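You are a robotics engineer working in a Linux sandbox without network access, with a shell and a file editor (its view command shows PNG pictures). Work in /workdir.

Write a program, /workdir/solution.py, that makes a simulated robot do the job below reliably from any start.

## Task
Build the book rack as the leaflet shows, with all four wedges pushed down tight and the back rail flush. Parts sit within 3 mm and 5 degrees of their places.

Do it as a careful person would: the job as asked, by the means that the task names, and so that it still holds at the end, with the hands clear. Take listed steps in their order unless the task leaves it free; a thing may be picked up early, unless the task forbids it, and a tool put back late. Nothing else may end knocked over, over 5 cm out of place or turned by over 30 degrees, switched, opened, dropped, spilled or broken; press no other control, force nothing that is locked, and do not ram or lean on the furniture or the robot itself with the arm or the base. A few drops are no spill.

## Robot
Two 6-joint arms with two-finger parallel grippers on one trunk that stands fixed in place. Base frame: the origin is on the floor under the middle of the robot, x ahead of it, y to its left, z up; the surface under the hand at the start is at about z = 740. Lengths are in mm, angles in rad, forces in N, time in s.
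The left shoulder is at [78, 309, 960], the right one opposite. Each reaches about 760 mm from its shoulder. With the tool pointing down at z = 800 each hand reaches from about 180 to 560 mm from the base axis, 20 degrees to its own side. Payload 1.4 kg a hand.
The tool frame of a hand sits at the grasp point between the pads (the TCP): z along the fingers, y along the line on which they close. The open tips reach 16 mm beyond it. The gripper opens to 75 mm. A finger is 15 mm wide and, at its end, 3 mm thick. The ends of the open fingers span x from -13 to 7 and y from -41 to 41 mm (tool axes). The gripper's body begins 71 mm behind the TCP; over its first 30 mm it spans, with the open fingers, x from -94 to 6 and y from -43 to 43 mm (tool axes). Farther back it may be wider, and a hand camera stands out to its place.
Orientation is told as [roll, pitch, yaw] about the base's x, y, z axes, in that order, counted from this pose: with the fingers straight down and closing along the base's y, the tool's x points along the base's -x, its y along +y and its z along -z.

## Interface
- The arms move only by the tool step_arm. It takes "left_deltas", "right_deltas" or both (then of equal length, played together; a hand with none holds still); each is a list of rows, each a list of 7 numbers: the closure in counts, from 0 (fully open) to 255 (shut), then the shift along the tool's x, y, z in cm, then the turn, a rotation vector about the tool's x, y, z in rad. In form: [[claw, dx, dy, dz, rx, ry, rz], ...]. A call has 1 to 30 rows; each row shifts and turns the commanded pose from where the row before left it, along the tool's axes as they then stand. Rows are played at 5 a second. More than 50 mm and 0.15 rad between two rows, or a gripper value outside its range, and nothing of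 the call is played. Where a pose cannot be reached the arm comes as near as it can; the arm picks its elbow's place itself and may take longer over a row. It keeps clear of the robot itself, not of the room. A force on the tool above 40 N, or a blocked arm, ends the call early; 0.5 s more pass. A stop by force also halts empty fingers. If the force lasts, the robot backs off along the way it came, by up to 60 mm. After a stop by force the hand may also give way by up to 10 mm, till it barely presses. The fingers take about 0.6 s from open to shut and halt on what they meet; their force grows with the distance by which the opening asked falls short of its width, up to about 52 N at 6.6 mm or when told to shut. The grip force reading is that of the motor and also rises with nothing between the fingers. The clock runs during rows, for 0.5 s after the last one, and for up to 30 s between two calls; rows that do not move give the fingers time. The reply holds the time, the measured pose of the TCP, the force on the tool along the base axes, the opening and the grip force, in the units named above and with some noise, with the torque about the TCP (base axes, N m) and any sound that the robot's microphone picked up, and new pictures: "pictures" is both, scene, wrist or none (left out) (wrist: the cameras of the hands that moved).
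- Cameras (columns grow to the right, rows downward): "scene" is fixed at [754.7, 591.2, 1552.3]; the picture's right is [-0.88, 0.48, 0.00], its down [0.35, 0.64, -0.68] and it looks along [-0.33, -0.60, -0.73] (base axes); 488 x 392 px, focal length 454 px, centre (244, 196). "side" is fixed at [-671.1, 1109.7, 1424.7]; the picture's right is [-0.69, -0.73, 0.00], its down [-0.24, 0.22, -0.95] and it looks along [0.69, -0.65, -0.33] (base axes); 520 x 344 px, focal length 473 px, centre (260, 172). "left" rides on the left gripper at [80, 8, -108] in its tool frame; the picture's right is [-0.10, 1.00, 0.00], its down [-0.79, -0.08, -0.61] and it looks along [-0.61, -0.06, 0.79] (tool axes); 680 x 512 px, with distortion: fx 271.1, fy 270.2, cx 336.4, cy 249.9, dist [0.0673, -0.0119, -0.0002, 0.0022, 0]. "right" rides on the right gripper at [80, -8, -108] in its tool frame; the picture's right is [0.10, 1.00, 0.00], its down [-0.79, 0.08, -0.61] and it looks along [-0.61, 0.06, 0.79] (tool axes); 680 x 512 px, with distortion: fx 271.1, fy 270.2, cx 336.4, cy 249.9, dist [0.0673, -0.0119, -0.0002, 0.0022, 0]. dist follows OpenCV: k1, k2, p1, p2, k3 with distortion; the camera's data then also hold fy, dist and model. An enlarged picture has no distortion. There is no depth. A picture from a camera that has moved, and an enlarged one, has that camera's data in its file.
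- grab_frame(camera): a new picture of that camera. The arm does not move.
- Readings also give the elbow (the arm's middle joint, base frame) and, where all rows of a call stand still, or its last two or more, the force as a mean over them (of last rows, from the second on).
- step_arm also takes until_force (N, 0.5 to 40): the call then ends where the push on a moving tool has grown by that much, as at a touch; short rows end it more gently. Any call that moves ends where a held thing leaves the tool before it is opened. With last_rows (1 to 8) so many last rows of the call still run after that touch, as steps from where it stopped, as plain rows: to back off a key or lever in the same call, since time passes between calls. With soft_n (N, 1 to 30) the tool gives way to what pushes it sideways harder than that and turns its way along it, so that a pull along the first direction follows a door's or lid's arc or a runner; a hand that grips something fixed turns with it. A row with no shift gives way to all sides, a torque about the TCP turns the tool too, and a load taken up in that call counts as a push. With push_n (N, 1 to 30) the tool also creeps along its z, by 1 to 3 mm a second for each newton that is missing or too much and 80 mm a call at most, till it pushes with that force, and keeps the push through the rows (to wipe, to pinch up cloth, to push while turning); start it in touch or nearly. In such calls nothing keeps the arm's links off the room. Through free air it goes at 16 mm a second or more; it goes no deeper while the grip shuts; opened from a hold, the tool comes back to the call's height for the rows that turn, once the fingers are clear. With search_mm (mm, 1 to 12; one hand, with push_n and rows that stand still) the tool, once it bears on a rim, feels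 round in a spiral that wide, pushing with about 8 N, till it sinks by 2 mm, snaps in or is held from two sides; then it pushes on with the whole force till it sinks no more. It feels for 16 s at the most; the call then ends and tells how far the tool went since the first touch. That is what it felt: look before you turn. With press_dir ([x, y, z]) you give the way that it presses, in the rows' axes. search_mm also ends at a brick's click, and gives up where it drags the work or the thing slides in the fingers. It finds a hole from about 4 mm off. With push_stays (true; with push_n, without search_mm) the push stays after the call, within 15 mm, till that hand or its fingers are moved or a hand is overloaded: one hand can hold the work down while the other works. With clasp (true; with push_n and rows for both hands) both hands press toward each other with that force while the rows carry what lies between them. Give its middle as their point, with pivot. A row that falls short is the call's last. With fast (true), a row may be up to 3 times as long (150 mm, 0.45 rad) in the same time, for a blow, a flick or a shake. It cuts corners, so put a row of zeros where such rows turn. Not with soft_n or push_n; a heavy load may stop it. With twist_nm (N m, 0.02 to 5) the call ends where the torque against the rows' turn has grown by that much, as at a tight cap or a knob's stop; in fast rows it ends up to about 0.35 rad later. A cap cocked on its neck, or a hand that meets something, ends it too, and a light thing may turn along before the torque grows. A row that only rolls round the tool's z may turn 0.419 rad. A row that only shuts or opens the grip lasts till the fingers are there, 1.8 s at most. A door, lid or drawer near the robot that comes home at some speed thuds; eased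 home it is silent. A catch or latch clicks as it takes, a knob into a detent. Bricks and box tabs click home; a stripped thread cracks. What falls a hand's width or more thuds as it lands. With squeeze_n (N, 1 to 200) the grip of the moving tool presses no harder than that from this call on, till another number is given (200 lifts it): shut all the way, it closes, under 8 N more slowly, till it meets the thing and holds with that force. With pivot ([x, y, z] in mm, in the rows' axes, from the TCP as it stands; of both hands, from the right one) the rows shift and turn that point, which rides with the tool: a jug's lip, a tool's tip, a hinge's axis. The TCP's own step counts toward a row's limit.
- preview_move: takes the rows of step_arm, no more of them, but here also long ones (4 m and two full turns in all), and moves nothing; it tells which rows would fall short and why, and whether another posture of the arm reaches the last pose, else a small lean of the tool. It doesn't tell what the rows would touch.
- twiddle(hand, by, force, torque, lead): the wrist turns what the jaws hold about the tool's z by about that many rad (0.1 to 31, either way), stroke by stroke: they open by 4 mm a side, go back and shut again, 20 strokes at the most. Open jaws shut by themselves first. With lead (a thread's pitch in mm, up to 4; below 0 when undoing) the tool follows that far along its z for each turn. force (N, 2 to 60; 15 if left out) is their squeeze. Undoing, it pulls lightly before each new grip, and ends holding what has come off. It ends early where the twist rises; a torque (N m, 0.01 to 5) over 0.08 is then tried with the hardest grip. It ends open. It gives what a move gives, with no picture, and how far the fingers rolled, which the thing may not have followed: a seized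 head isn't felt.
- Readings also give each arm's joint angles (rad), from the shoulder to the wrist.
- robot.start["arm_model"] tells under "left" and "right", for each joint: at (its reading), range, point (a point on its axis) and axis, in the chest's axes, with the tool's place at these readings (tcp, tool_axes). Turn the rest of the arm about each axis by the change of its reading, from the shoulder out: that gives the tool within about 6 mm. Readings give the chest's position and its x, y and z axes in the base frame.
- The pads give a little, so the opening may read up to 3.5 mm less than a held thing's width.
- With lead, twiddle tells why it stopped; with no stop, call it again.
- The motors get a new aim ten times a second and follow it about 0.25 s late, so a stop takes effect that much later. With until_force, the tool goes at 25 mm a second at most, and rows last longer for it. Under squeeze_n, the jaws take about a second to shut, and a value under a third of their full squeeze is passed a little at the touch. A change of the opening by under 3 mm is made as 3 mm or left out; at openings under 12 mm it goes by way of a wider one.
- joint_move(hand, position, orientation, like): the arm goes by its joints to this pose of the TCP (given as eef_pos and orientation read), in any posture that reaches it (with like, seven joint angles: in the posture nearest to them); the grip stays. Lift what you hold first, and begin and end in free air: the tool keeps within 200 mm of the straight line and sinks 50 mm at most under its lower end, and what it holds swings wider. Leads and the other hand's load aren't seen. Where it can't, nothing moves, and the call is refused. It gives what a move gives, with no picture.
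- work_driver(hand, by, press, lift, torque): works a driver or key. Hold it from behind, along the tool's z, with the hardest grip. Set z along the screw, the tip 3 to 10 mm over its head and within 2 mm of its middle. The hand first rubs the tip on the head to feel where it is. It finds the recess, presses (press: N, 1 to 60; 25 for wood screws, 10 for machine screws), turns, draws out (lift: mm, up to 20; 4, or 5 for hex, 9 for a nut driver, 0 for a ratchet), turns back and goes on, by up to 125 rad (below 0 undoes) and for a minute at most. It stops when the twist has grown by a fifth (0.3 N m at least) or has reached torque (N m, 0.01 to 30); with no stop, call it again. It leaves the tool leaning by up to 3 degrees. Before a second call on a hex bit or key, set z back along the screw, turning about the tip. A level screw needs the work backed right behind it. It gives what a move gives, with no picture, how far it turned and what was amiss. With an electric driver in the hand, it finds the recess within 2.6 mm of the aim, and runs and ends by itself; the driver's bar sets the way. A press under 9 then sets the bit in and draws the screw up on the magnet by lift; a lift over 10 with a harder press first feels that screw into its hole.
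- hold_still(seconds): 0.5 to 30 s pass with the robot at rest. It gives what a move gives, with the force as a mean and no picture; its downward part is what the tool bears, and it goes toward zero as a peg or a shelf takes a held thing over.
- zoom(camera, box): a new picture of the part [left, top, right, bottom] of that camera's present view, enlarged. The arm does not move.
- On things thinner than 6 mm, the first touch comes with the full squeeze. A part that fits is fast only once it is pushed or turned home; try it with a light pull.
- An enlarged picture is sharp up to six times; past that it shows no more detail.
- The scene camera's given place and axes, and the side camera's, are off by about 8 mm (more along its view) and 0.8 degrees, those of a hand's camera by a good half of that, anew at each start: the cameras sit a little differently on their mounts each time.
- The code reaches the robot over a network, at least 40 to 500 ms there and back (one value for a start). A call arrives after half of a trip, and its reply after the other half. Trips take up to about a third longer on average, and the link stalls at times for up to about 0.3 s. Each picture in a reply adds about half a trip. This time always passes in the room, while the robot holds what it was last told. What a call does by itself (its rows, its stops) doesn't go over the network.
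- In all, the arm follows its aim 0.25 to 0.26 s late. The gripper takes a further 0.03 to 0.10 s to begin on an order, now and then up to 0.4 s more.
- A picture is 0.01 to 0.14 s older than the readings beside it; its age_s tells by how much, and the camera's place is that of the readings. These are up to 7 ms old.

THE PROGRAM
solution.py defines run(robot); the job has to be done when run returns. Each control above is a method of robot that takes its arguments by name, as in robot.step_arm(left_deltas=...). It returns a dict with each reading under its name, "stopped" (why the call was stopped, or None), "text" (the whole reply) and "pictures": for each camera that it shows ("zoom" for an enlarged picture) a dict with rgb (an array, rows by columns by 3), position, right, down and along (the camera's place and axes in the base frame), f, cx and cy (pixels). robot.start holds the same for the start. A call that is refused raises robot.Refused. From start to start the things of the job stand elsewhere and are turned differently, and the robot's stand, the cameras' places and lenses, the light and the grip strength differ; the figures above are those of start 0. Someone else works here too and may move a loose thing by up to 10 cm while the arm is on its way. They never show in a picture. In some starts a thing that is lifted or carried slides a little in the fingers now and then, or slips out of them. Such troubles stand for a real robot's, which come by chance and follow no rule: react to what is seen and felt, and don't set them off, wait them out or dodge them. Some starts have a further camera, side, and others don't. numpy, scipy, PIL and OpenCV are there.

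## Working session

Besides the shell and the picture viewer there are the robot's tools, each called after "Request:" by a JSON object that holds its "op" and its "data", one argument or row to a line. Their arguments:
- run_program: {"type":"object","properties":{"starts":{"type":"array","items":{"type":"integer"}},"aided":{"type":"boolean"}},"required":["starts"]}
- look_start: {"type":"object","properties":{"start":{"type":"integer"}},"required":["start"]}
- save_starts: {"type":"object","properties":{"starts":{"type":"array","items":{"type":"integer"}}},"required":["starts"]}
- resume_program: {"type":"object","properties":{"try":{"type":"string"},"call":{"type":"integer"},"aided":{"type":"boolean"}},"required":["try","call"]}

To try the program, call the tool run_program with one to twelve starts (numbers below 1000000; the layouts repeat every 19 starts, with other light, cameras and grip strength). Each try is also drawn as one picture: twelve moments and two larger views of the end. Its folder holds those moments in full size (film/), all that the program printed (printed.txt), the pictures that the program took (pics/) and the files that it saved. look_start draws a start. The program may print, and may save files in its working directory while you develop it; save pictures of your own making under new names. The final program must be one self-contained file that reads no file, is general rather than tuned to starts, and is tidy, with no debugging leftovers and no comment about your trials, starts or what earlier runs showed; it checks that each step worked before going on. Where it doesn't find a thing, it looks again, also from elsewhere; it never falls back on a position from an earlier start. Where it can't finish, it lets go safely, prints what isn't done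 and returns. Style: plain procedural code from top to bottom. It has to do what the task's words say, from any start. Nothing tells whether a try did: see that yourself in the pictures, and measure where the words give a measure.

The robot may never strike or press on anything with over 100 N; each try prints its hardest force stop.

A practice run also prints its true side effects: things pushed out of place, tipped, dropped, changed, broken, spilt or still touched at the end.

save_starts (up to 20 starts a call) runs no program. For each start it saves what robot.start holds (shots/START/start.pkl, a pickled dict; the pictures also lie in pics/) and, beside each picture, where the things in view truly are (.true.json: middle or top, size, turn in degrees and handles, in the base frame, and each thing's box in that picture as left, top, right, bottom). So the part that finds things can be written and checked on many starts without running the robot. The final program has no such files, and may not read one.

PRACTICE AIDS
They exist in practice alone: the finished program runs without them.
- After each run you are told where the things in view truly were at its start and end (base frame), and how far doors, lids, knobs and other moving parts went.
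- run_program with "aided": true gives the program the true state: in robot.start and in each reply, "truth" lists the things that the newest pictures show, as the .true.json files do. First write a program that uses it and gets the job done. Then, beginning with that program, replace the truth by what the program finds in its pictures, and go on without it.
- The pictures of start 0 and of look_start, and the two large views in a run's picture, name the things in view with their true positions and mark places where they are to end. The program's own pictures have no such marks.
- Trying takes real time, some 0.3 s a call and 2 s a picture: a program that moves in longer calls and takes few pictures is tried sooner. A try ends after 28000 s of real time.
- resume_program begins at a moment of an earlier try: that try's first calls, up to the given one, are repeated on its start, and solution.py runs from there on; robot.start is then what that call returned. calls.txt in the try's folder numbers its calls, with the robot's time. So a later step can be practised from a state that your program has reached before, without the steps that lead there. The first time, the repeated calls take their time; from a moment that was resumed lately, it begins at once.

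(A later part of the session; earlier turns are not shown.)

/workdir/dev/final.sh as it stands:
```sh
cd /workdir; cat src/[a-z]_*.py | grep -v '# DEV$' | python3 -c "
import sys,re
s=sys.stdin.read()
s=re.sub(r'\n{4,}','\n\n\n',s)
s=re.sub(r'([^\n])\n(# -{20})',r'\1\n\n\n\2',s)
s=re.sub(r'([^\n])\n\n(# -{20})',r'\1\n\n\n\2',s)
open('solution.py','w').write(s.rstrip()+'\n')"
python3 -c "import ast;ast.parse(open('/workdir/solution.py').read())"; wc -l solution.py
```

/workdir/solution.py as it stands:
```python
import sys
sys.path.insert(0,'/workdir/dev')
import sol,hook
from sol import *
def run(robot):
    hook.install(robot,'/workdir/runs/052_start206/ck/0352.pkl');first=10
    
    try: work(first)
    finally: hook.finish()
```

```bash
cd /workdir && grep -v -E ' (see|settle) ' runs/053_start206/dev.txt | cut -c1-150; cat src/b_arm.py | head -8
```

```text
364 994 notches before 115.43 115.47
388 1043 notches after 117.42 117.73 [np.float64(4.6), np.float64(4.7), np.float64(5.2), np.float64(4.6)]
391 1057 grip rail 0.85 right 0
397 1072 grasp error [-0.46 -0.07 -0.53 -0.01 -0.27  0.05]
398 1074 closed 11.4 [-0.6   0.02 -0.58 -0.06 -0.28 -0.05]
410 1106 hover [ 1.68  1.47  0.42 -0.37 -0.26  0.1 ]
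414 1117 hover [ 1.28  0.66  0.4   0.06 -0.08  0.14]
417 1122 gate [ 0.67  0.58  3.87  0.71 -0.86  0.12] 5.59
424 1136 hover [1.01 2.24 1.11 0.09 0.07 0.  ]
427 1143 hover [ 1.04  1.68  0.53 -0.15 -0.09 -0.09]
430 1150 hover [ 0.49  1.44 -0.03  0.32  0.01  0.  ]
433 1156 gate [0.32 0.92 3.49 0.93 0.06 0.02] 5.61
441 1173 hover [ 0.75  1.94 -0.18  0.13  0.3  -0.03]
444 1180 hover [ 1.08  1.14  0.35 -0.03 -0.06  0.27]
447 1187 hover [ 1.11  1.79 -0.14 -0.17 -0.07  0.12]
450 1192 gate [ 0.38  0.86 -2.68  0.51  0.25 -0.07] -1.5
456 1206 in [ -0.93   0.57 -13.01   0.15   0.41  -0.06]
458 1213 bear 10 [-2.6, -2.0, 7.0]
465 1222 rail [48.55 -0.17 92.18  0.22 -0.86  0.11] 0.8
468 1240 CHECKPOINT fit the back rail real 1571
# ---------------------------------------------------------------- arm geometry

JOINT_POINTS = np.array([[0, 0, 919], [20, 0, 960], [20, 0, 1224], [265, 0, 1284], [304.5, 0, 1210], [265, 0, 1174.7]])
JOINT_AXES = np.array([[0, 0, 1], [0, 1, 0], [0, 1, 0], [0, 1, 0], [-1, 0, 0], [0, 0, -1.0]])
JOINT_ZERO = np.array([0, 0, 90, 90, 90, 0]) * DEG
JOINT_RANGE = np.array([[-2.58, 3.01], [-1.53, 2.05], [0.035, 3.05], [-1.536, 1.536], [0.035, 3.1], [-2.059, 2.059]])
DOWN = np.diag([-1.0, 1, -1, 1])
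UPPER_ARM, FOREARM = 264.0, np.hypot(245, 60)
```

```bash
cd /workdir && sh dev/final.sh && cp solution.py dev/clean_054.py && diff dev/clean_051.py solution.py
```

```text
1739 solution.py
210d209
< JOINTS = [0, 1, 3, 4, 5, 6]
1345c1344
<     One camera alone is unsure of depth; a part that comes to rest on the rim shows by how much, and the next try allows for it."""
---
>     A part that comes to rest on the rim shows how far off it was, and the next try allows for that."""
1375a1375
>                 mouth = shift(y=np.clip((mouth - on_shelf(name))[1, 3] / 2, -1, 1)) @ mouth
```

Request:
{"op": "run_program", "data": {
  "starts": [207,208,209,210,211,212,213,214,215,216,217,218]
}}

```text
start 207: the program ran to its end; ended at 1080 s after 473 calls; force stops 0; side effects: none; picture: runs/054_start207/film.png
truly, at the start (base frame, mm): maple shelf middle [569.0, 79.0, 759.0], turned 134.0 degrees; walnut end board middle [565.0, 305.0, 806.0], turned -90.0 degrees; walnut end board middle [565.0, -265.0, 806.0], turned -90.0 degrees; cherry wedge middle [390.0, 310.0, 782.0], turned -90.0 degrees; cherry wedge middle [390.0, 260.0, 782.0], turned -90.0 degrees; cherry wedge middle [390.0, 210.0, 782.0], turned -90.0 degrees; cherry wedge middle [390.0, 160.0, 782.0], turned -90.0 degrees; cherry divider middle [565.0, -335.0, 793.0], turned -90.0 degrees; notched back rail middle [355.0, -90.0, 754.0], turned -97.0 degrees; cherry cap middle [420.0, 540.0, 749.0], turned -90.0 degrees; cherry cap middle [475.0, 540.0, 749.0], turned -90.0 degrees; notched strip middle [420.0, 650.0, 748.0], turned -90.0 degrees; cherry cap middle [530.0, 540.0, 749.0], turned -90.0 degrees; notched strip middle [475.0, 650.0, 748.0], turned -90.0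 degrees; grooved post middle [420.0, 780.0, 826.0], turned 180.0 degrees; grooved post middle [485.0, 780.0, 826.0], turned 90.0 degrees
truly, at the end (base frame, mm): maple shelf middle [401.0, -68.0, 759.0], turned 89.0 degrees; walnut end board middle [403.0, 49.0, 800.0], turned -91.0 degrees; walnut end board middle [399.0, -185.0, 800.0], turned -91.0 degrees; cherry wedge middle [430.0, -201.0, 784.0], turned 89.0 degrees; cherry wedge middle [366.0, -200.0, 784.0], turned -91.0 degrees; cherry wedge middle [435.0, 64.0, 784.0], turned -91.0 degrees; cherry wedge middle [371.0, 65.0, 784.0], turned -91.0 degrees; cherry divider middle [401.0, -68.0, 814.0], turned -91.0 degrees; notched back rail middle [449.0, -69.0, 846.0], turned -91.0 degrees; cherry cap middle [420.0, 540.0, 749.0], turned -90.0 degrees; notched strip middle [420.0, 650.0, 748.0], turned -90.0 degrees; grooved post middle [420.0, 780.0, 826.0], turned 180.0 degrees
The book rack is built.

start 208: the program ran to its end; ended at 1110 s after 446 calls; force stops 0; side effects: none; picture: runs/054_start208/film.png
truly, at the start (base frame, mm): maple shelf middle [548.0, 151.0, 759.0], turned -73.0 degrees; walnut end board middle [515.0, 405.0, 806.0], turned -90.0 degrees; walnut end board middle [515.0, -165.0, 806.0], turned -90.0 degrees; cherry wedge middle [340.0, 410.0, 782.0], turned -90.0 degrees; cherry wedge middle [340.0, 360.0, 782.0], turned -90.0 degrees; cherry wedge middle [340.0, 310.0, 782.0], turned -90.0 degrees; cherry wedge middle [340.0, 260.0, 782.0], turned -90.0 degrees; cherry divider middle [515.0, -235.0, 793.0], turned -90.0 degrees; notched back rail middle [345.0, -11.0, 754.0], turned 114.0 degrees
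truly, at the end (base frame, mm): maple shelf middle [358.0, 25.0, 759.0], turned -90.0 degrees; walnut end board middle [358.0, 143.0, 800.0], turned -90.0 degrees; walnut end board middle [357.0, -92.0, 800.0], turned -90.0 degrees; cherry wedge middle [389.0, -107.0, 784.0], turned 90.0 degrees; cherry wedge middle [325.0, -107.0, 784.0], turned 90.0 degrees; cherry wedge middle [390.0, 158.0, 783.0], turned -90.0 degrees; cherry wedge middle [326.0, 158.0, 784.0], turned -90.0 degrees; cherry divider middle [358.0, 25.0, 814.0], turned -90.0 degrees; notched back rail middle [406.0, 25.0, 846.0], turned 90.0 degrees; cherry cap middle [370.0, 640.0, 749.0], turned -90.0 degrees; notched strip middle [370.0, 750.0, 748.0], turned -90.0 degrees; cherry cap middle [425.0, 640.0, 749.0], turned -90.0 degrees; notched strip middle [425.0, 750.0, 748.0], turned -90.0 degrees; cherry cap middle [480.0, 640.0, 749.0], turned -90.0 degrees
The book rack is built.

start 209: the program ran to its end; ended at 1178 s after 454 calls; force stops 0; side effects: none; picture: runs/054_start209/film.png
truly, at the start (base frame, mm): maple shelf middle [577.0, -40.0, 759.0], turned 57.0 degrees; walnut end board middle [565.0, 255.0, 806.0], turned -90.0 degrees; walnut end board middle [565.0, -315.0, 806.0], turned -90.0 degrees; cherry wedge middle [390.0, 260.0, 782.0], turned -90.0 degrees; cherry wedge middle [390.0, 210.0, 782.0], turned -90.0 degrees; cherry wedge middle [390.0, 160.0, 782.0], turned -90.0 degrees; cherry wedge middle [390.0, 110.0, 782.0], turned -90.0 degrees; cherry divider middle [565.0, -385.0, 793.0], turned -90.0 degrees; notched back rail middle [377.0, -312.0, 754.0], turned -108.0 degrees; cherry cap middle [420.0, 490.0, 749.0], turned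 -90.0 degrees; cherry cap middle [475.0, 490.0, 749.0], turned -90.0 degrees; notched strip middle [420.0, 600.0, 748.0], turned -90.0 degrees; cherry cap middle [530.0, 490.0, 749.0], turned -90.0 degrees; notched strip middle [475.0, 600.0, 748.0], turned -90.0 degrees; grooved post middle [420.0, 730.0, 826.0], turned -180.0 degrees; notched strip middle [530.0, 600.0, 748.0], turned -90.0 degrees
truly, at the end (base frame, mm): maple shelf middle [400.0, -120.0, 759.0], turned 92.0 degrees; walnut end board middle [396.0, -3.0, 800.0], turned -88.0 degrees; walnut end board middle [405.0, -238.0, 800.0], turned -88.0 degrees; cherry wedge middle [437.0, -251.0, 784.0], turned 92.0 degrees; cherry wedge middle [373.0, -254.0, 783.0], turned -88.0 degrees; cherry wedge middle [427.0, 13.0, 783.0], turned -88.0 degrees; cherry wedge middle [363.0, 11.0, 784.0], turned -88.0 degrees; cherry divider middle [401.0, -120.0, 814.0], turned -88.0 degrees; notched back rail middle [449.0, -119.0, 846.0], turned -88.0 degrees; grooved post middle [420.0, 730.0, 826.0], turned -180.0 degrees; notched strip middle [420.0, 600.0, 748.0], turned -90.0 degrees; cherry cap middle [420.0, 490.0, 749.0], turned -90.0 degrees; grooved post middle [485.0, 730.0, 826.0], turned 90.0 degrees; notched strip middle [475.0, 600.0, 748.0], turned -90.0 degrees; cherry cap middle [475.0, 490.0, 749.0], turned -90.0 degrees
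The book rack is built.

start 210: the program ran to its end; ended at 1141 s after 479 calls; force stops 0; side effects: none; picture: runs/054_start210/film.png
truly, at the start (base frame, mm): maple shelf middle [554.0, 58.0, 759.0], turned 85.0 degrees; walnut end board middle [565.0, 355.0, 806.0], turned -90.0 degrees; walnut end board middle [565.0, -215.0, 806.0], turned -90.0 degrees; cherry wedge middle [390.0, 360.0, 782.0], turned -90.0 degrees; cherry wedge middle [390.0, 310.0, 782.0], turned -90.0 degrees; cherry wedge middle [390.0, 260.0, 782.0], turned -90.0 degrees; cherry wedge middle [390.0, 210.0, 782.0], turned -90.0 degrees; cherry divider middle [565.0, -285.0, 793.0], turned -90.0 degrees; notched back rail middle [398.0, -60.0, 754.0], turned 91.0 degrees
truly, at the end (base frame, mm): maple shelf middle [408.0, -19.0, 759.0], turned 92.0 degrees; walnut end board middle [405.0, 98.0, 800.0], turned -88.0 degrees; walnut end board middle [412.0, -137.0, 800.0], turned -88.0 degrees; cherry wedge middle [444.0, -151.0, 784.0], turned -88.0 degrees; cherry wedge middle [380.0, -153.0, 783.0], turned -88.0 degrees; cherry wedge middle [436.0, 114.0, 784.0], turned -88.0 degrees; cherry wedge middle [372.0, 112.0, 784.0], turned -88.0 degrees; cherry divider middle [409.0, -19.0, 814.0], turned -88.0 degrees; notched back rail middle [456.0, -18.0, 846.0], turned 92.0 degrees; cherry cap middle [420.0, 590.0, 749.0], turned -90.0 degrees; notched strip middle [420.0, 700.0, 748.0], turned -90.0 degrees; grooved post middle [420.0, 830.0, 826.0], turned 180.0 degrees; cherry cap middle [475.0, 590.0, 749.0], turned -90.0 degrees; notched strip middle [475.0, 700.0, 748.0], turned -90.0 degrees
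The book rack is built.

start 211: the program ran to its end; ended at 1096 s after 445 calls; force stops 0; side effects: none; picture: runs/054_start211/film.png
truly, at the start (base frame, mm): maple shelf middle [560.0, 56.0, 759.0], turned -81.0 degrees; walnut end board middle [565.0, 305.0, 806.0], turned -90.0 degrees; walnut end board middle [565.0, -265.0, 806.0], turned -90.0 degrees; cherry wedge middle [390.0, 310.0, 782.0], turned -90.0 degrees; cherry wedge middle [390.0, 260.0, 782.0], turned -90.0 degrees; cherry wedge middle [390.0, 210.0, 782.0], turned -90.0 degrees; cherry wedge middle [390.0, 160.0, 782.0], turned -90.0 degrees; cherry divider middle [565.0, -335.0, 793.0], turned -90.0 degrees; notched back rail middle [412.0, -241.0, 754.0], turned -104.0 degrees; cherry cap middle [420.0, 540.0, 749.0], turned -90.0 degrees; cherry cap middle [475.0, 540.0, 749.0], turned -90.0 degrees; notched strip middle [420.0, 650.0, 748.0], turned -90.0 degrees; cherry cap middle [530.0, 540.0, 749.0], turned -90.0 degrees; notched strip middle [475.0, 650.0, 748.0], turned -90.0 degrees; grooved post middle [420.0, 780.0, 826.0], turned 180.0 degrees; notched strip middle [530.0, 650.0, 748.0], turned -90.0 degrees
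truly, at the end (base frame, mm): maple shelf middle [396.0, -66.0, 759.0], turned -91.0 degrees; walnut end board middle [398.0, 51.0, 800.0], turned -91.0 degrees; walnut end board middle [393.0, -184.0, 800.0], turned -91.0 degrees; cherry wedge middle [424.0, -199.0, 784.0], turned -91.0 degrees; cherry wedge middle [360.0, -198.0, 784.0], turned 89.0 degrees; cherry wedge middle [431.0, 65.0, 783.0], turned -91.0 degrees; cherry wedge middle [367.0, 67.0, 784.0], turned -91.0 degrees; cherry divider middle [396.0, -66.0, 814.0], turned -91.0 degrees; notched back rail middle [444.0, -68.0, 846.0], turned -91.0 degrees; cherry cap middle [420.0, 540.0, 749.0], turned -90.0 degrees; notched strip middle [420.0, 650.0, 748.0], turned -90.0 degrees; grooved post middle [420.0, 780.0, 826.0], turned 180.0 degrees; cherry cap middle [475.0, 540.0, 749.0], turned -90.0 degrees
The book rack is built.

start 212: the program ran to its end; ended at 1264 s after 494 calls; force stops 0; side effects: none; picture: runs/054_start212/film.png
truly, at the start (base frame, mm): maple shelf middle [521.0, 83.0, 759.0], turned 96.0 degrees; walnut end board middle [565.0, 405.0, 806.0], turned -90.0 degrees; walnut end board middle [565.0, -165.0, 806.0], turned -90.0 degrees; cherry wedge middle [390.0, 410.0, 782.0], turned -90.0 degrees; cherry wedge middle [390.0, 360.0, 782.0], turned -90.0 degrees; cherry wedge middle [390.0, 310.0, 782.0], turned -90.0 degrees; cherry wedge middle [390.0, 260.0, 782.0], turned -90.0 degrees; cherry divider middle [565.0, -235.0, 793.0], turned -90.0 degrees; notched back rail middle [378.0, -49.0, 754.0], turned 73.0 degrees
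truly, at the end (base frame, mm): maple shelf middle [399.0, 30.0, 759.0], turned 87.0 degrees; walnut end board middle [404.0, 147.0, 800.0], turned -93.0 degrees; walnut end board middle [393.0, -88.0, 800.0], turned -93.0 degrees; cherry wedge middle [424.0, -104.0, 784.0], turned -93.0 degrees; cherry wedge middle [360.0, -101.0, 783.0], turned -93.0 degrees; cherry wedge middle [437.0, 161.0, 784.0], turned -93.0 degrees; cherry wedge middle [373.0, 164.0, 784.0], turned -93.0 degrees; cherry divider middle [399.0, 30.0, 814.0], turned -93.0 degrees; notched back rail middle [447.0, 28.0, 846.0], turned 87.0 degrees; cherry cap middle [420.0, 640.0, 749.0], turned -90.0 degrees; notched strip middle [420.0, 750.0, 748.0], turned -90.0 degrees; cherry cap middle [475.0, 640.0, 749.0], turned -90.0 degrees
The book rack is built.

start 213: the program ran to its end; ended at 1068 s after 426 calls; force stops 0; side effects: none; picture: runs/054_start213/film.png
truly, at the start (base frame, mm): maple shelf middle [474.0, -95.0, 759.0], turned -99.0 degrees; walnut end board middle [515.0, 255.0, 806.0], turned -90.0 degrees; walnut end board middle [515.0, -315.0, 806.0], turned -90.0 degrees; cherry wedge middle [340.0, 260.0, 782.0], turned -90.0 degrees; cherry wedge middle [340.0, 210.0, 782.0], turned -90.0 degrees; cherry wedge middle [340.0, 160.0, 782.0], turned -90.0 degrees; cherry wedge middle [340.0, 110.0, 782.0], turned -90.0 degrees; cherry divider middle [515.0, -385.0, 793.0], turned -90.0 degrees; notched back rail middle [600.0, -39.0, 754.0], turned 92.0 degrees
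truly, at the end (base frame, mm): maple shelf middle [360.0, -122.0, 759.0], turned -87.0 degrees; walnut end board middle [354.0, -5.0, 800.0], turned -87.0 degrees; walnut end board middle [367.0, -239.0, 800.0], turned -87.0 degrees; cherry wedge middle [400.0, -252.0, 783.0], turned 93.0 degrees; cherry wedge middle [336.0, -256.0, 784.0], turned -87.0 degrees; cherry wedge middle [385.0, 12.0, 783.0], turned -87.0 degrees; cherry wedge middle [321.0, 8.0, 783.0], turned -87.0 degrees; cherry divider middle [360.0, -122.0, 814.0], turned -87.0 degrees; notched back rail middle [408.0, -119.0, 846.0], turned 93.0 degrees; grooved post middle [370.0, 730.0, 826.0], turned 180.0 degrees; notched strip middle [370.0, 600.0, 748.0], turned -90.0 degrees; cherry cap middle [370.0, 490.0, 749.0], turned -90.0 degrees; grooved post middle [435.0, 730.0, 826.0], turned 90.0 degrees; notched strip middle [425.0, 600.0, 748.0], turned -90.0 degrees; cherry cap middle [425.0, 490.0, 749.0], turned -90.0 degrees; notched strip middle [480.0, 600.0, 748.0], turned -90.0 degrees
The book rack is built.

start 214: the program ran to its end; ended at 1261 s after 497 calls; force stops 0; side effects: none; picture: runs/054_start214/film.png
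truly, at the start (base frame, mm): maple shelf middle [525.0, 115.0, 759.0], turned 72.0 degrees; walnut end board middle [565.0, 305.0, 806.0], turned -90.0 degrees; walnut end board middle [565.0, -265.0, 806.0], turned -90.0 degrees; cherry wedge middle [390.0, 310.0, 782.0], turned -90.0 degrees; cherry wedge middle [390.0, 260.0, 782.0], turned -90.0 degrees; cherry wedge middle [390.0, 210.0, 782.0], turned -90.0 degrees; cherry wedge middle [390.0, 160.0, 782.0], turned -90.0 degrees; cherry divider middle [565.0, -335.0, 793.0], turned -90.0 degrees; notched back rail middle [393.0, -200.0, 754.0], turned 57.0 degrees; cherry cap middle [420.0, 540.0, 749.0], turned -90.0 degrees; cherry cap middle [475.0, 540.0, 749.0], turned -90.0 degrees; notched strip middle [420.0, 650.0, 748.0], turned -90.0 degrees; notched strip middle [475.0, 650.0, 748.0], turned -90.0 degrees; cherry cap middle [530.0, 540.0, 749.0], turned -90.0 degrees; grooved post middle [420.0, 780.0, 826.0], turned -180.0 degrees; notched strip middle [530.0, 650.0, 748.0], turned -90.0 degrees
truly, at the end (base frame, mm): maple shelf middle [401.0, -72.0, 759.0], turned 91.0 degrees; walnut end board middle [398.0, 45.0, 800.0], turned -89.0 degrees; walnut end board middle [404.0, -190.0, 800.0], turned -89.0 degrees; cherry wedge middle [436.0, -204.0, 784.0], turned -89.0 degrees; cherry wedge middle [372.0, -205.0, 784.0], turned 91.0 degrees; cherry wedge middle [430.0, 61.0, 783.0], turned -89.0 degrees; cherry wedge middle [366.0, 59.0, 784.0], turned -89.0 degrees; cherry divider middle [401.0, -72.0, 814.0], turned -89.0 degrees; notched back rail middle [449.0, -72.0, 846.0], turned 91.0 degrees; notched strip middle [420.0, 650.0, 748.0], turned -90.0 degrees; grooved post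 middle [420.0, 780.0, 826.0], turned -180.0 degrees; cherry cap middle [420.0, 540.0, 749.0], turned -90.0 degrees; notched strip middle [475.0, 650.0, 748.0], turned -90.0 degrees; cherry cap middle [475.0, 540.0, 749.0], turned -90.0 degrees
Trouble: the shelf is not where it was
The book rack is built.

start 215: the program ran to its end; ended at 1075 s after 465 calls; force stops 0; side effects: none; picture: runs/054_start215/film.png
truly, at the start (base frame, mm): maple shelf middle [558.0, 60.0, 759.0], turned 62.0 degrees; walnut end board middle [565.0, 305.0, 806.0], turned -90.0 degrees; walnut end board middle [565.0, -265.0, 806.0], turned -90.0 degrees; cherry wedge middle [390.0, 310.0, 782.0], turned -90.0 degrees; cherry wedge middle [390.0, 260.0, 782.0], turned -90.0 degrees; cherry wedge middle [390.0, 210.0, 782.0], turned -90.0 degrees; cherry wedge middle [390.0, 160.0, 782.0], turned -90.0 degrees; cherry divider middle [565.0, -335.0, 793.0], turned -90.0 degrees; notched back rail middle [394.0, -255.0, 754.0], turned -60.0 degrees
truly, at the end (base frame, mm): maple shelf middle [394.0, -70.0, 759.0], turned 88.0 degrees; walnut end board middle [398.0, 47.0, 800.0], turned -92.0 degrees; walnut end board middle [391.0, -188.0, 800.0], turned -92.0 degrees; cherry wedge middle [422.0, -203.0, 783.0], turned 88.0 degrees; cherry wedge middle [358.0, -201.0, 784.0], turned 88.0 degrees; cherry wedge middle [430.0, 61.0, 784.0], turned -92.0 degrees; cherry wedge middle [366.0, 63.0, 783.0], turned -92.0 degrees; cherry divider middle [394.0, -70.0, 814.0], turned -91.0 degrees; notched back rail middle [443.0, -71.0, 846.0], turned 88.0 degrees; cherry cap middle [420.0, 540.0, 749.0], turned -90.0 degrees; notched strip middle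 [420.0, 650.0, 748.0], turned -90.0 degrees; grooved post middle [420.0, 780.0, 826.0], turned 180.0 degrees; cherry cap middle [475.0, 540.0, 749.0], turned -90.0 degrees
The book rack is built.

start 216: the program ran to its end; ended at 1064 s after 456 calls; force stops 0; side effects: none; picture: runs/054_start216/film.png
truly, at the start (base frame, mm): maple shelf middle [532.0, 233.0, 759.0], turned 109.0 degrees; walnut end board middle [515.0, 455.0, 806.0], turned -90.0 degrees; walnut end board middle [515.0, -115.0, 806.0], turned -90.0 degrees; cherry wedge middle [340.0, 460.0, 782.0], turned -90.0 degrees; cherry wedge middle [340.0, 410.0, 782.0], turned -90.0 degrees; cherry wedge middle [340.0, 360.0, 782.0], turned -90.0 degrees; cherry wedge middle [340.0, 310.0, 782.0], turned -90.0 degrees; cherry divider middle [515.0, -185.0, 793.0], turned -90.0 degrees; notched back rail middle [339.0, -31.0, 754.0], turned 110.0 degrees; cherry cap middle [370.0, 690.0, 749.0], turned -90.0 degrees; cherry cap middle [425.0, 690.0, 749.0], turned -90.0 degrees
truly, at the end (base frame, mm): maple shelf middle [349.0, 81.0, 759.0], turned 87.0 degrees; walnut end board middle [356.0, 198.0, 800.0], turned -93.0 degrees; walnut end board middle [344.0, -37.0, 800.0], turned -93.0 degrees; cherry wedge middle [375.0, -53.0, 783.0], turned -93.0 degrees; cherry wedge middle [311.0, -50.0, 783.0], turned 87.0 degrees; cherry wedge middle [388.0, 212.0, 784.0], turned 87.0 degrees; cherry wedge middle [324.0, 215.0, 784.0], turned -93.0 degrees; cherry divider middle [350.0, 81.0, 814.0], turned -93.0 degrees; notched back rail middle [398.0, 79.0, 846.0], turned 87.0 degrees; cherry cap middle [370.0, 690.0, 749.0], turned -90.0 degrees; cherry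 cap middle [425.0, 690.0, 749.0], turned -90.0 degrees; notched strip middle [370.0, 800.0, 748.0], turned -90.0 degrees
The book rack is built.

start 217: the program ran to its end; ended at 1021 s after 441 calls; force stops 0; side effects: none; picture: runs/054_start217/film.png
truly, at the start (base frame, mm): maple shelf middle [538.0, -49.0, 759.0], turned -88.0 degrees; walnut end board middle [565.0, 255.0, 806.0], turned -90.0 degrees; walnut end board middle [565.0, -315.0, 806.0], turned -90.0 degrees; cherry wedge middle [390.0, 260.0, 782.0], turned -90.0 degrees; cherry wedge middle [390.0, 210.0, 782.0], turned -90.0 degrees; cherry wedge middle [390.0, 160.0, 782.0], turned -90.0 degrees; cherry wedge middle [390.0, 110.0, 782.0], turned -90.0 degrees; cherry divider middle [565.0, -385.0, 793.0], turned -90.0 degrees; notched back rail middle [353.0, -102.0, 754.0], turned -114.0 degrees; cherry cap middle [420.0, 490.0, 749.0], turned -90.0 degrees; cherry cap middle [475.0, 490.0, 749.0], turned -90.0 degrees; notched strip middle [420.0, 600.0, 748.0], turned -90.0 degrees; notched strip middle [475.0, 600.0, 748.0], turned -90.0 degrees; cherry cap middle [530.0, 490.0, 749.0], turned -90.0 degrees; grooved post middle [420.0, 730.0, 826.0], turned -180.0 degrees; notched strip middle [530.0, 600.0, 748.0], turned -90.0 degrees
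truly, at the end (base frame, mm): maple shelf middle [408.0, -119.0, 759.0], turned -88.0 degrees; walnut end board middle [404.0, -1.0, 800.0], turned -88.0 degrees; walnut end board middle [412.0, -236.0, 800.0], turned -88.0 degrees; cherry wedge middle [444.0, -250.0, 784.0], turned 92.0 degrees; cherry wedge middle [380.0, -252.0, 784.0], turned -88.0 degrees; cherry wedge middle [435.0, 15.0, 783.0], turned -88.0 degrees; cherry wedge middle [371.0, 13.0, 784.0], turned -88.0 degrees; cherry divider middle [408.0, -119.0, 814.0], turned -88.0 degrees; notched back rail middle [456.0, -117.0, 846.0], turned -88.0 degrees; grooved post middle [420.0, 730.0, 826.0], turned -180.0 degrees; notched strip middle [420.0, 600.0, 748.0], turned -90.0 degrees; cherry cap middle [420.0, 490.0, 749.0], turned -90.0 degrees; grooved post middle [485.0, 730.0, 826.0], turned 90.0 degrees
The book rack is built.

start 218: the program ran to its end; ended at 1052 s after 444 calls; force stops 0; side effects: none; picture: runs/054_start218/film.png
truly, at the start (base frame, mm): maple shelf middle [565.0, 182.0, 759.0], turned 134.0 degrees; walnut end board middle [565.0, 355.0, 806.0], turned -90.0 degrees; walnut end board middle [565.0, -215.0, 806.0], turned -90.0 degrees; cherry wedge middle [390.0, 360.0, 782.0], turned -90.0 degrees; cherry wedge middle [390.0, 310.0, 782.0], turned -90.0 degrees; cherry wedge middle [390.0, 260.0, 782.0], turned -90.0 degrees; cherry wedge middle [390.0, 210.0, 782.0], turned -90.0 degrees; cherry divider middle [565.0, -285.0, 793.0], turned -90.0 degrees; notched back rail middle [404.0, -173.0, 754.0], turned 78.0 degrees
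truly, at the end (base frame, mm): maple shelf middle [402.0, -22.0, 759.0], turned 87.0 degrees; walnut end board middle [409.0, 95.0, 800.0], turned -93.0 degrees; walnut end board middle [397.0, -140.0, 800.0], turned -93.0 degrees; cherry wedge middle [427.0, -156.0, 783.0], turned -93.0 degrees; cherry wedge middle [363.0, -153.0, 784.0], turned -93.0 degrees; cherry wedge middle [441.0, 108.0, 783.0], turned -93.0 degrees; cherry wedge middle [377.0, 112.0, 784.0], turned -93.0 degrees; cherry divider middle [403.0, -22.0, 814.0], turned -93.0 degrees; notched back rail middle [451.0, -25.0, 846.0], turned 87.0 degrees; cherry cap middle [420.0, 590.0, 749.0], turned -90.0 degrees; notched strip middle [420.0, 700.0, 748.0], turned -90.0 degrees; grooved post middle [420.0, 830.0, 826.0], turned -180.0 degrees
The book rack is built.
```

```bash
cd /workdir && python3 - <<'E'
import numpy as np
D={
207:[(401,-68,89),(403,49,800),(399,-185,800),(430,-201,784),(366,-200,784),(435,64,784),(371,65,784),(401,-68,814),(449,-69,846)],
208:[(358,25,90),(358,143,800),(357,-92,800),(389,-107,784),(325,-107,784),(390,158,783),(326,158,784),(358,25,814),(406,25,846)],
209:[(400,-120,92),(396,-3,800),(405,-238,800),(437,-251,784),(373,-254,783),(427,13,783),(363,11,784),(401,-120,814),(449,-119,846)],
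210:[(408,-19,92),(405,98,800),(412,-137,800),(444,-151,784),(380,-153,783),(436,114,784),(372,112,784),(409,-19,814),(456,-18,846)],
211:[(396,-66,89),(398,51,800),(393,-184,800),(424,-199,784),(360,-198,784),(431,65,783),(367,67,784),(396,-66,814),(444,-68,846)],
212:[(399,30,87),(404,147,800),(393,-88,800),(424,-104,784),(360,-101,783),(437,161,784),(373,164,784),(399,30,814),(447,28,846)],
213:[(360,-122,93),(354,-5,800),(367,-239,800),(400,-252,783),(336,-256,784),(385,12,783),(321,8,783),(360,-122,814),(408,-119,846)],
214:[(401,-72,91),(398,45,800),(404,-190,800),(436,-204,784),(372,-205,784),(430,61,783),(366,59,784),(401,-72,814),(449,-72,846)],
215:[(394,-70,88),(398,47,800),(391,-188,800),(422,-203,783),(358,-201,784),(430,61,784),(366,63,783),(394,-70,814),(443,-71,846)],
216:[(349,81,87),(356,198,800),(344,-37,800),(375,-53,783),(311,-50,783),(388,212,784),(324,215,784),(350,81,814),(398,79,846)],
217:[(408,-119,92),(404,-1,800),(412,-236,800),(444,-250,784),(380,-252,784),(435,15,783),(371,13,784),(408,-119,814),(456,-117,846)],
218:[(402,-22,87),(409,95,800),(397,-140,800),(427,-156,783),(363,-153,784),(441,108,783),(377,112,784),(403,-22,814),(451,-25,846)]}
G=np.array([(0,117.5,800),(0,-117.5,800),(32,-132.5,784),(-32,-132.5,784),(32,132.5,784),(-32,132.5,784),(0,0,814),(49,0,846)])
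for s,d in D.items():
    x,y,a=d[0];a=np.radians(a-90);R=np.array([[np.cos(a),np.sin(a),0],[-np.sin(a),np.cos(a),0],[0,0,1]])
    print(s,np.round(np.linalg.norm((np.array(d[1:])-(x,y,0))@R.T-G,axis=1),1))
import cv2
ims=[cv2.imread('runs/054_start%d/film.png'%s)[600:1000,694:1226] for s in (207,209,212,214,216,218)]
cv2.imwrite('pics/m.png',np.vstack([np.hstack(ims[:3]),np.hstack(ims[3:])]))
E
cmp solution.py dev/clean_054.py && echo same
```

```text
207 [0.5 0.5 0.7 0.7 0.3 0.3 0.  1. ]
208 [0.5 1.1 1.1 1.1 1.1 0.5 0.  1. ]
209 [0.4 1.1 0.5 1.2 1.2 0.5 1.  0.7]
210 [1.2 0.6 0.9 1.3 0.8 0.7 1.  1.2]
211 [0.5 1.1 1.7 1.7 1.5 0.7 0.  1.5]
212 [1.2 0.7 0.  1.1 1.  1.  0.  1.1]
213 [0.4 0.9 1.6 1.  1.  1.2 0.  1. ]
214 [1.1 1.1 0.7 0.7 1.2 1.2 0.  1.3]
215 [0.4 1.2 1.3 0.7 0.7 1.3 0.  0.7]
216 [0.9 1.3 1.4 1.4 0.4 0.  1.  0.6]
217 [0.6 0.4 0.7 0.8 1.2 0.8 0.  1. ]
218 [0.9 1.3 1.  0.4 1.2 0.  1.  0.4]
same
```

View /workdir/pics/m.png

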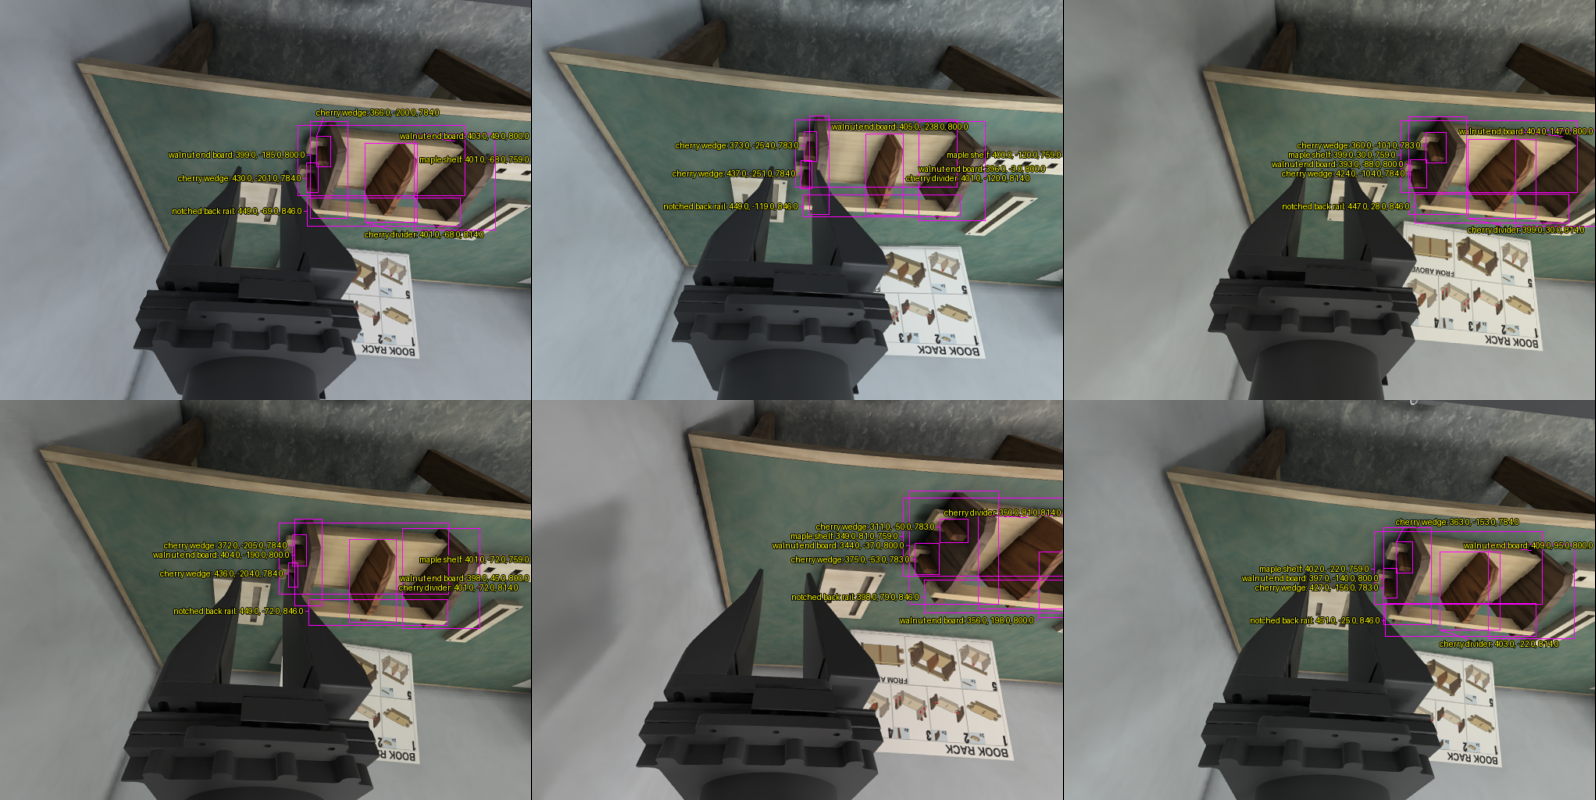

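View /workdir/runs/054_start214/film.png

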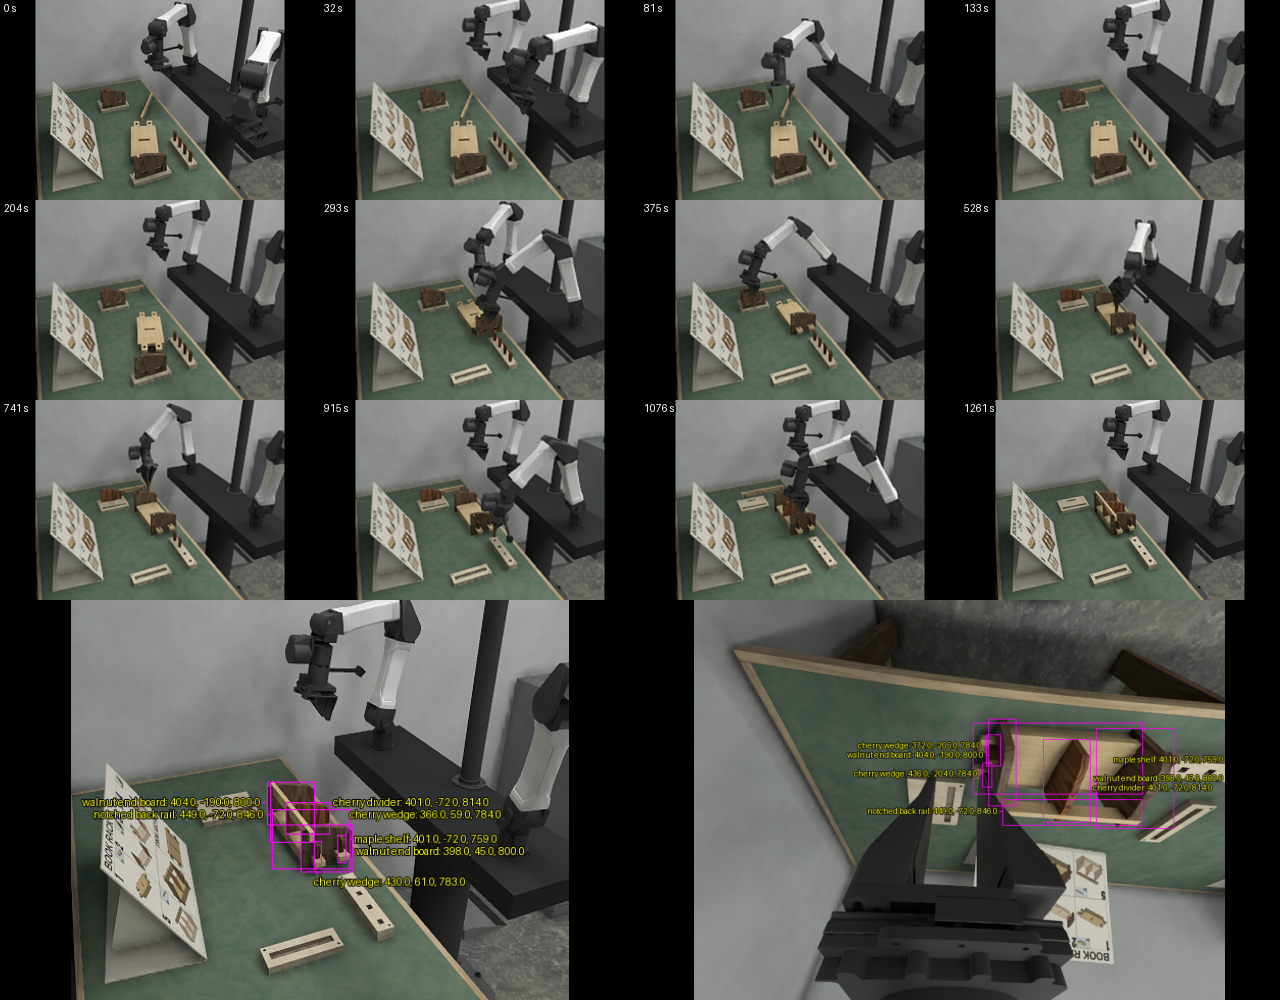

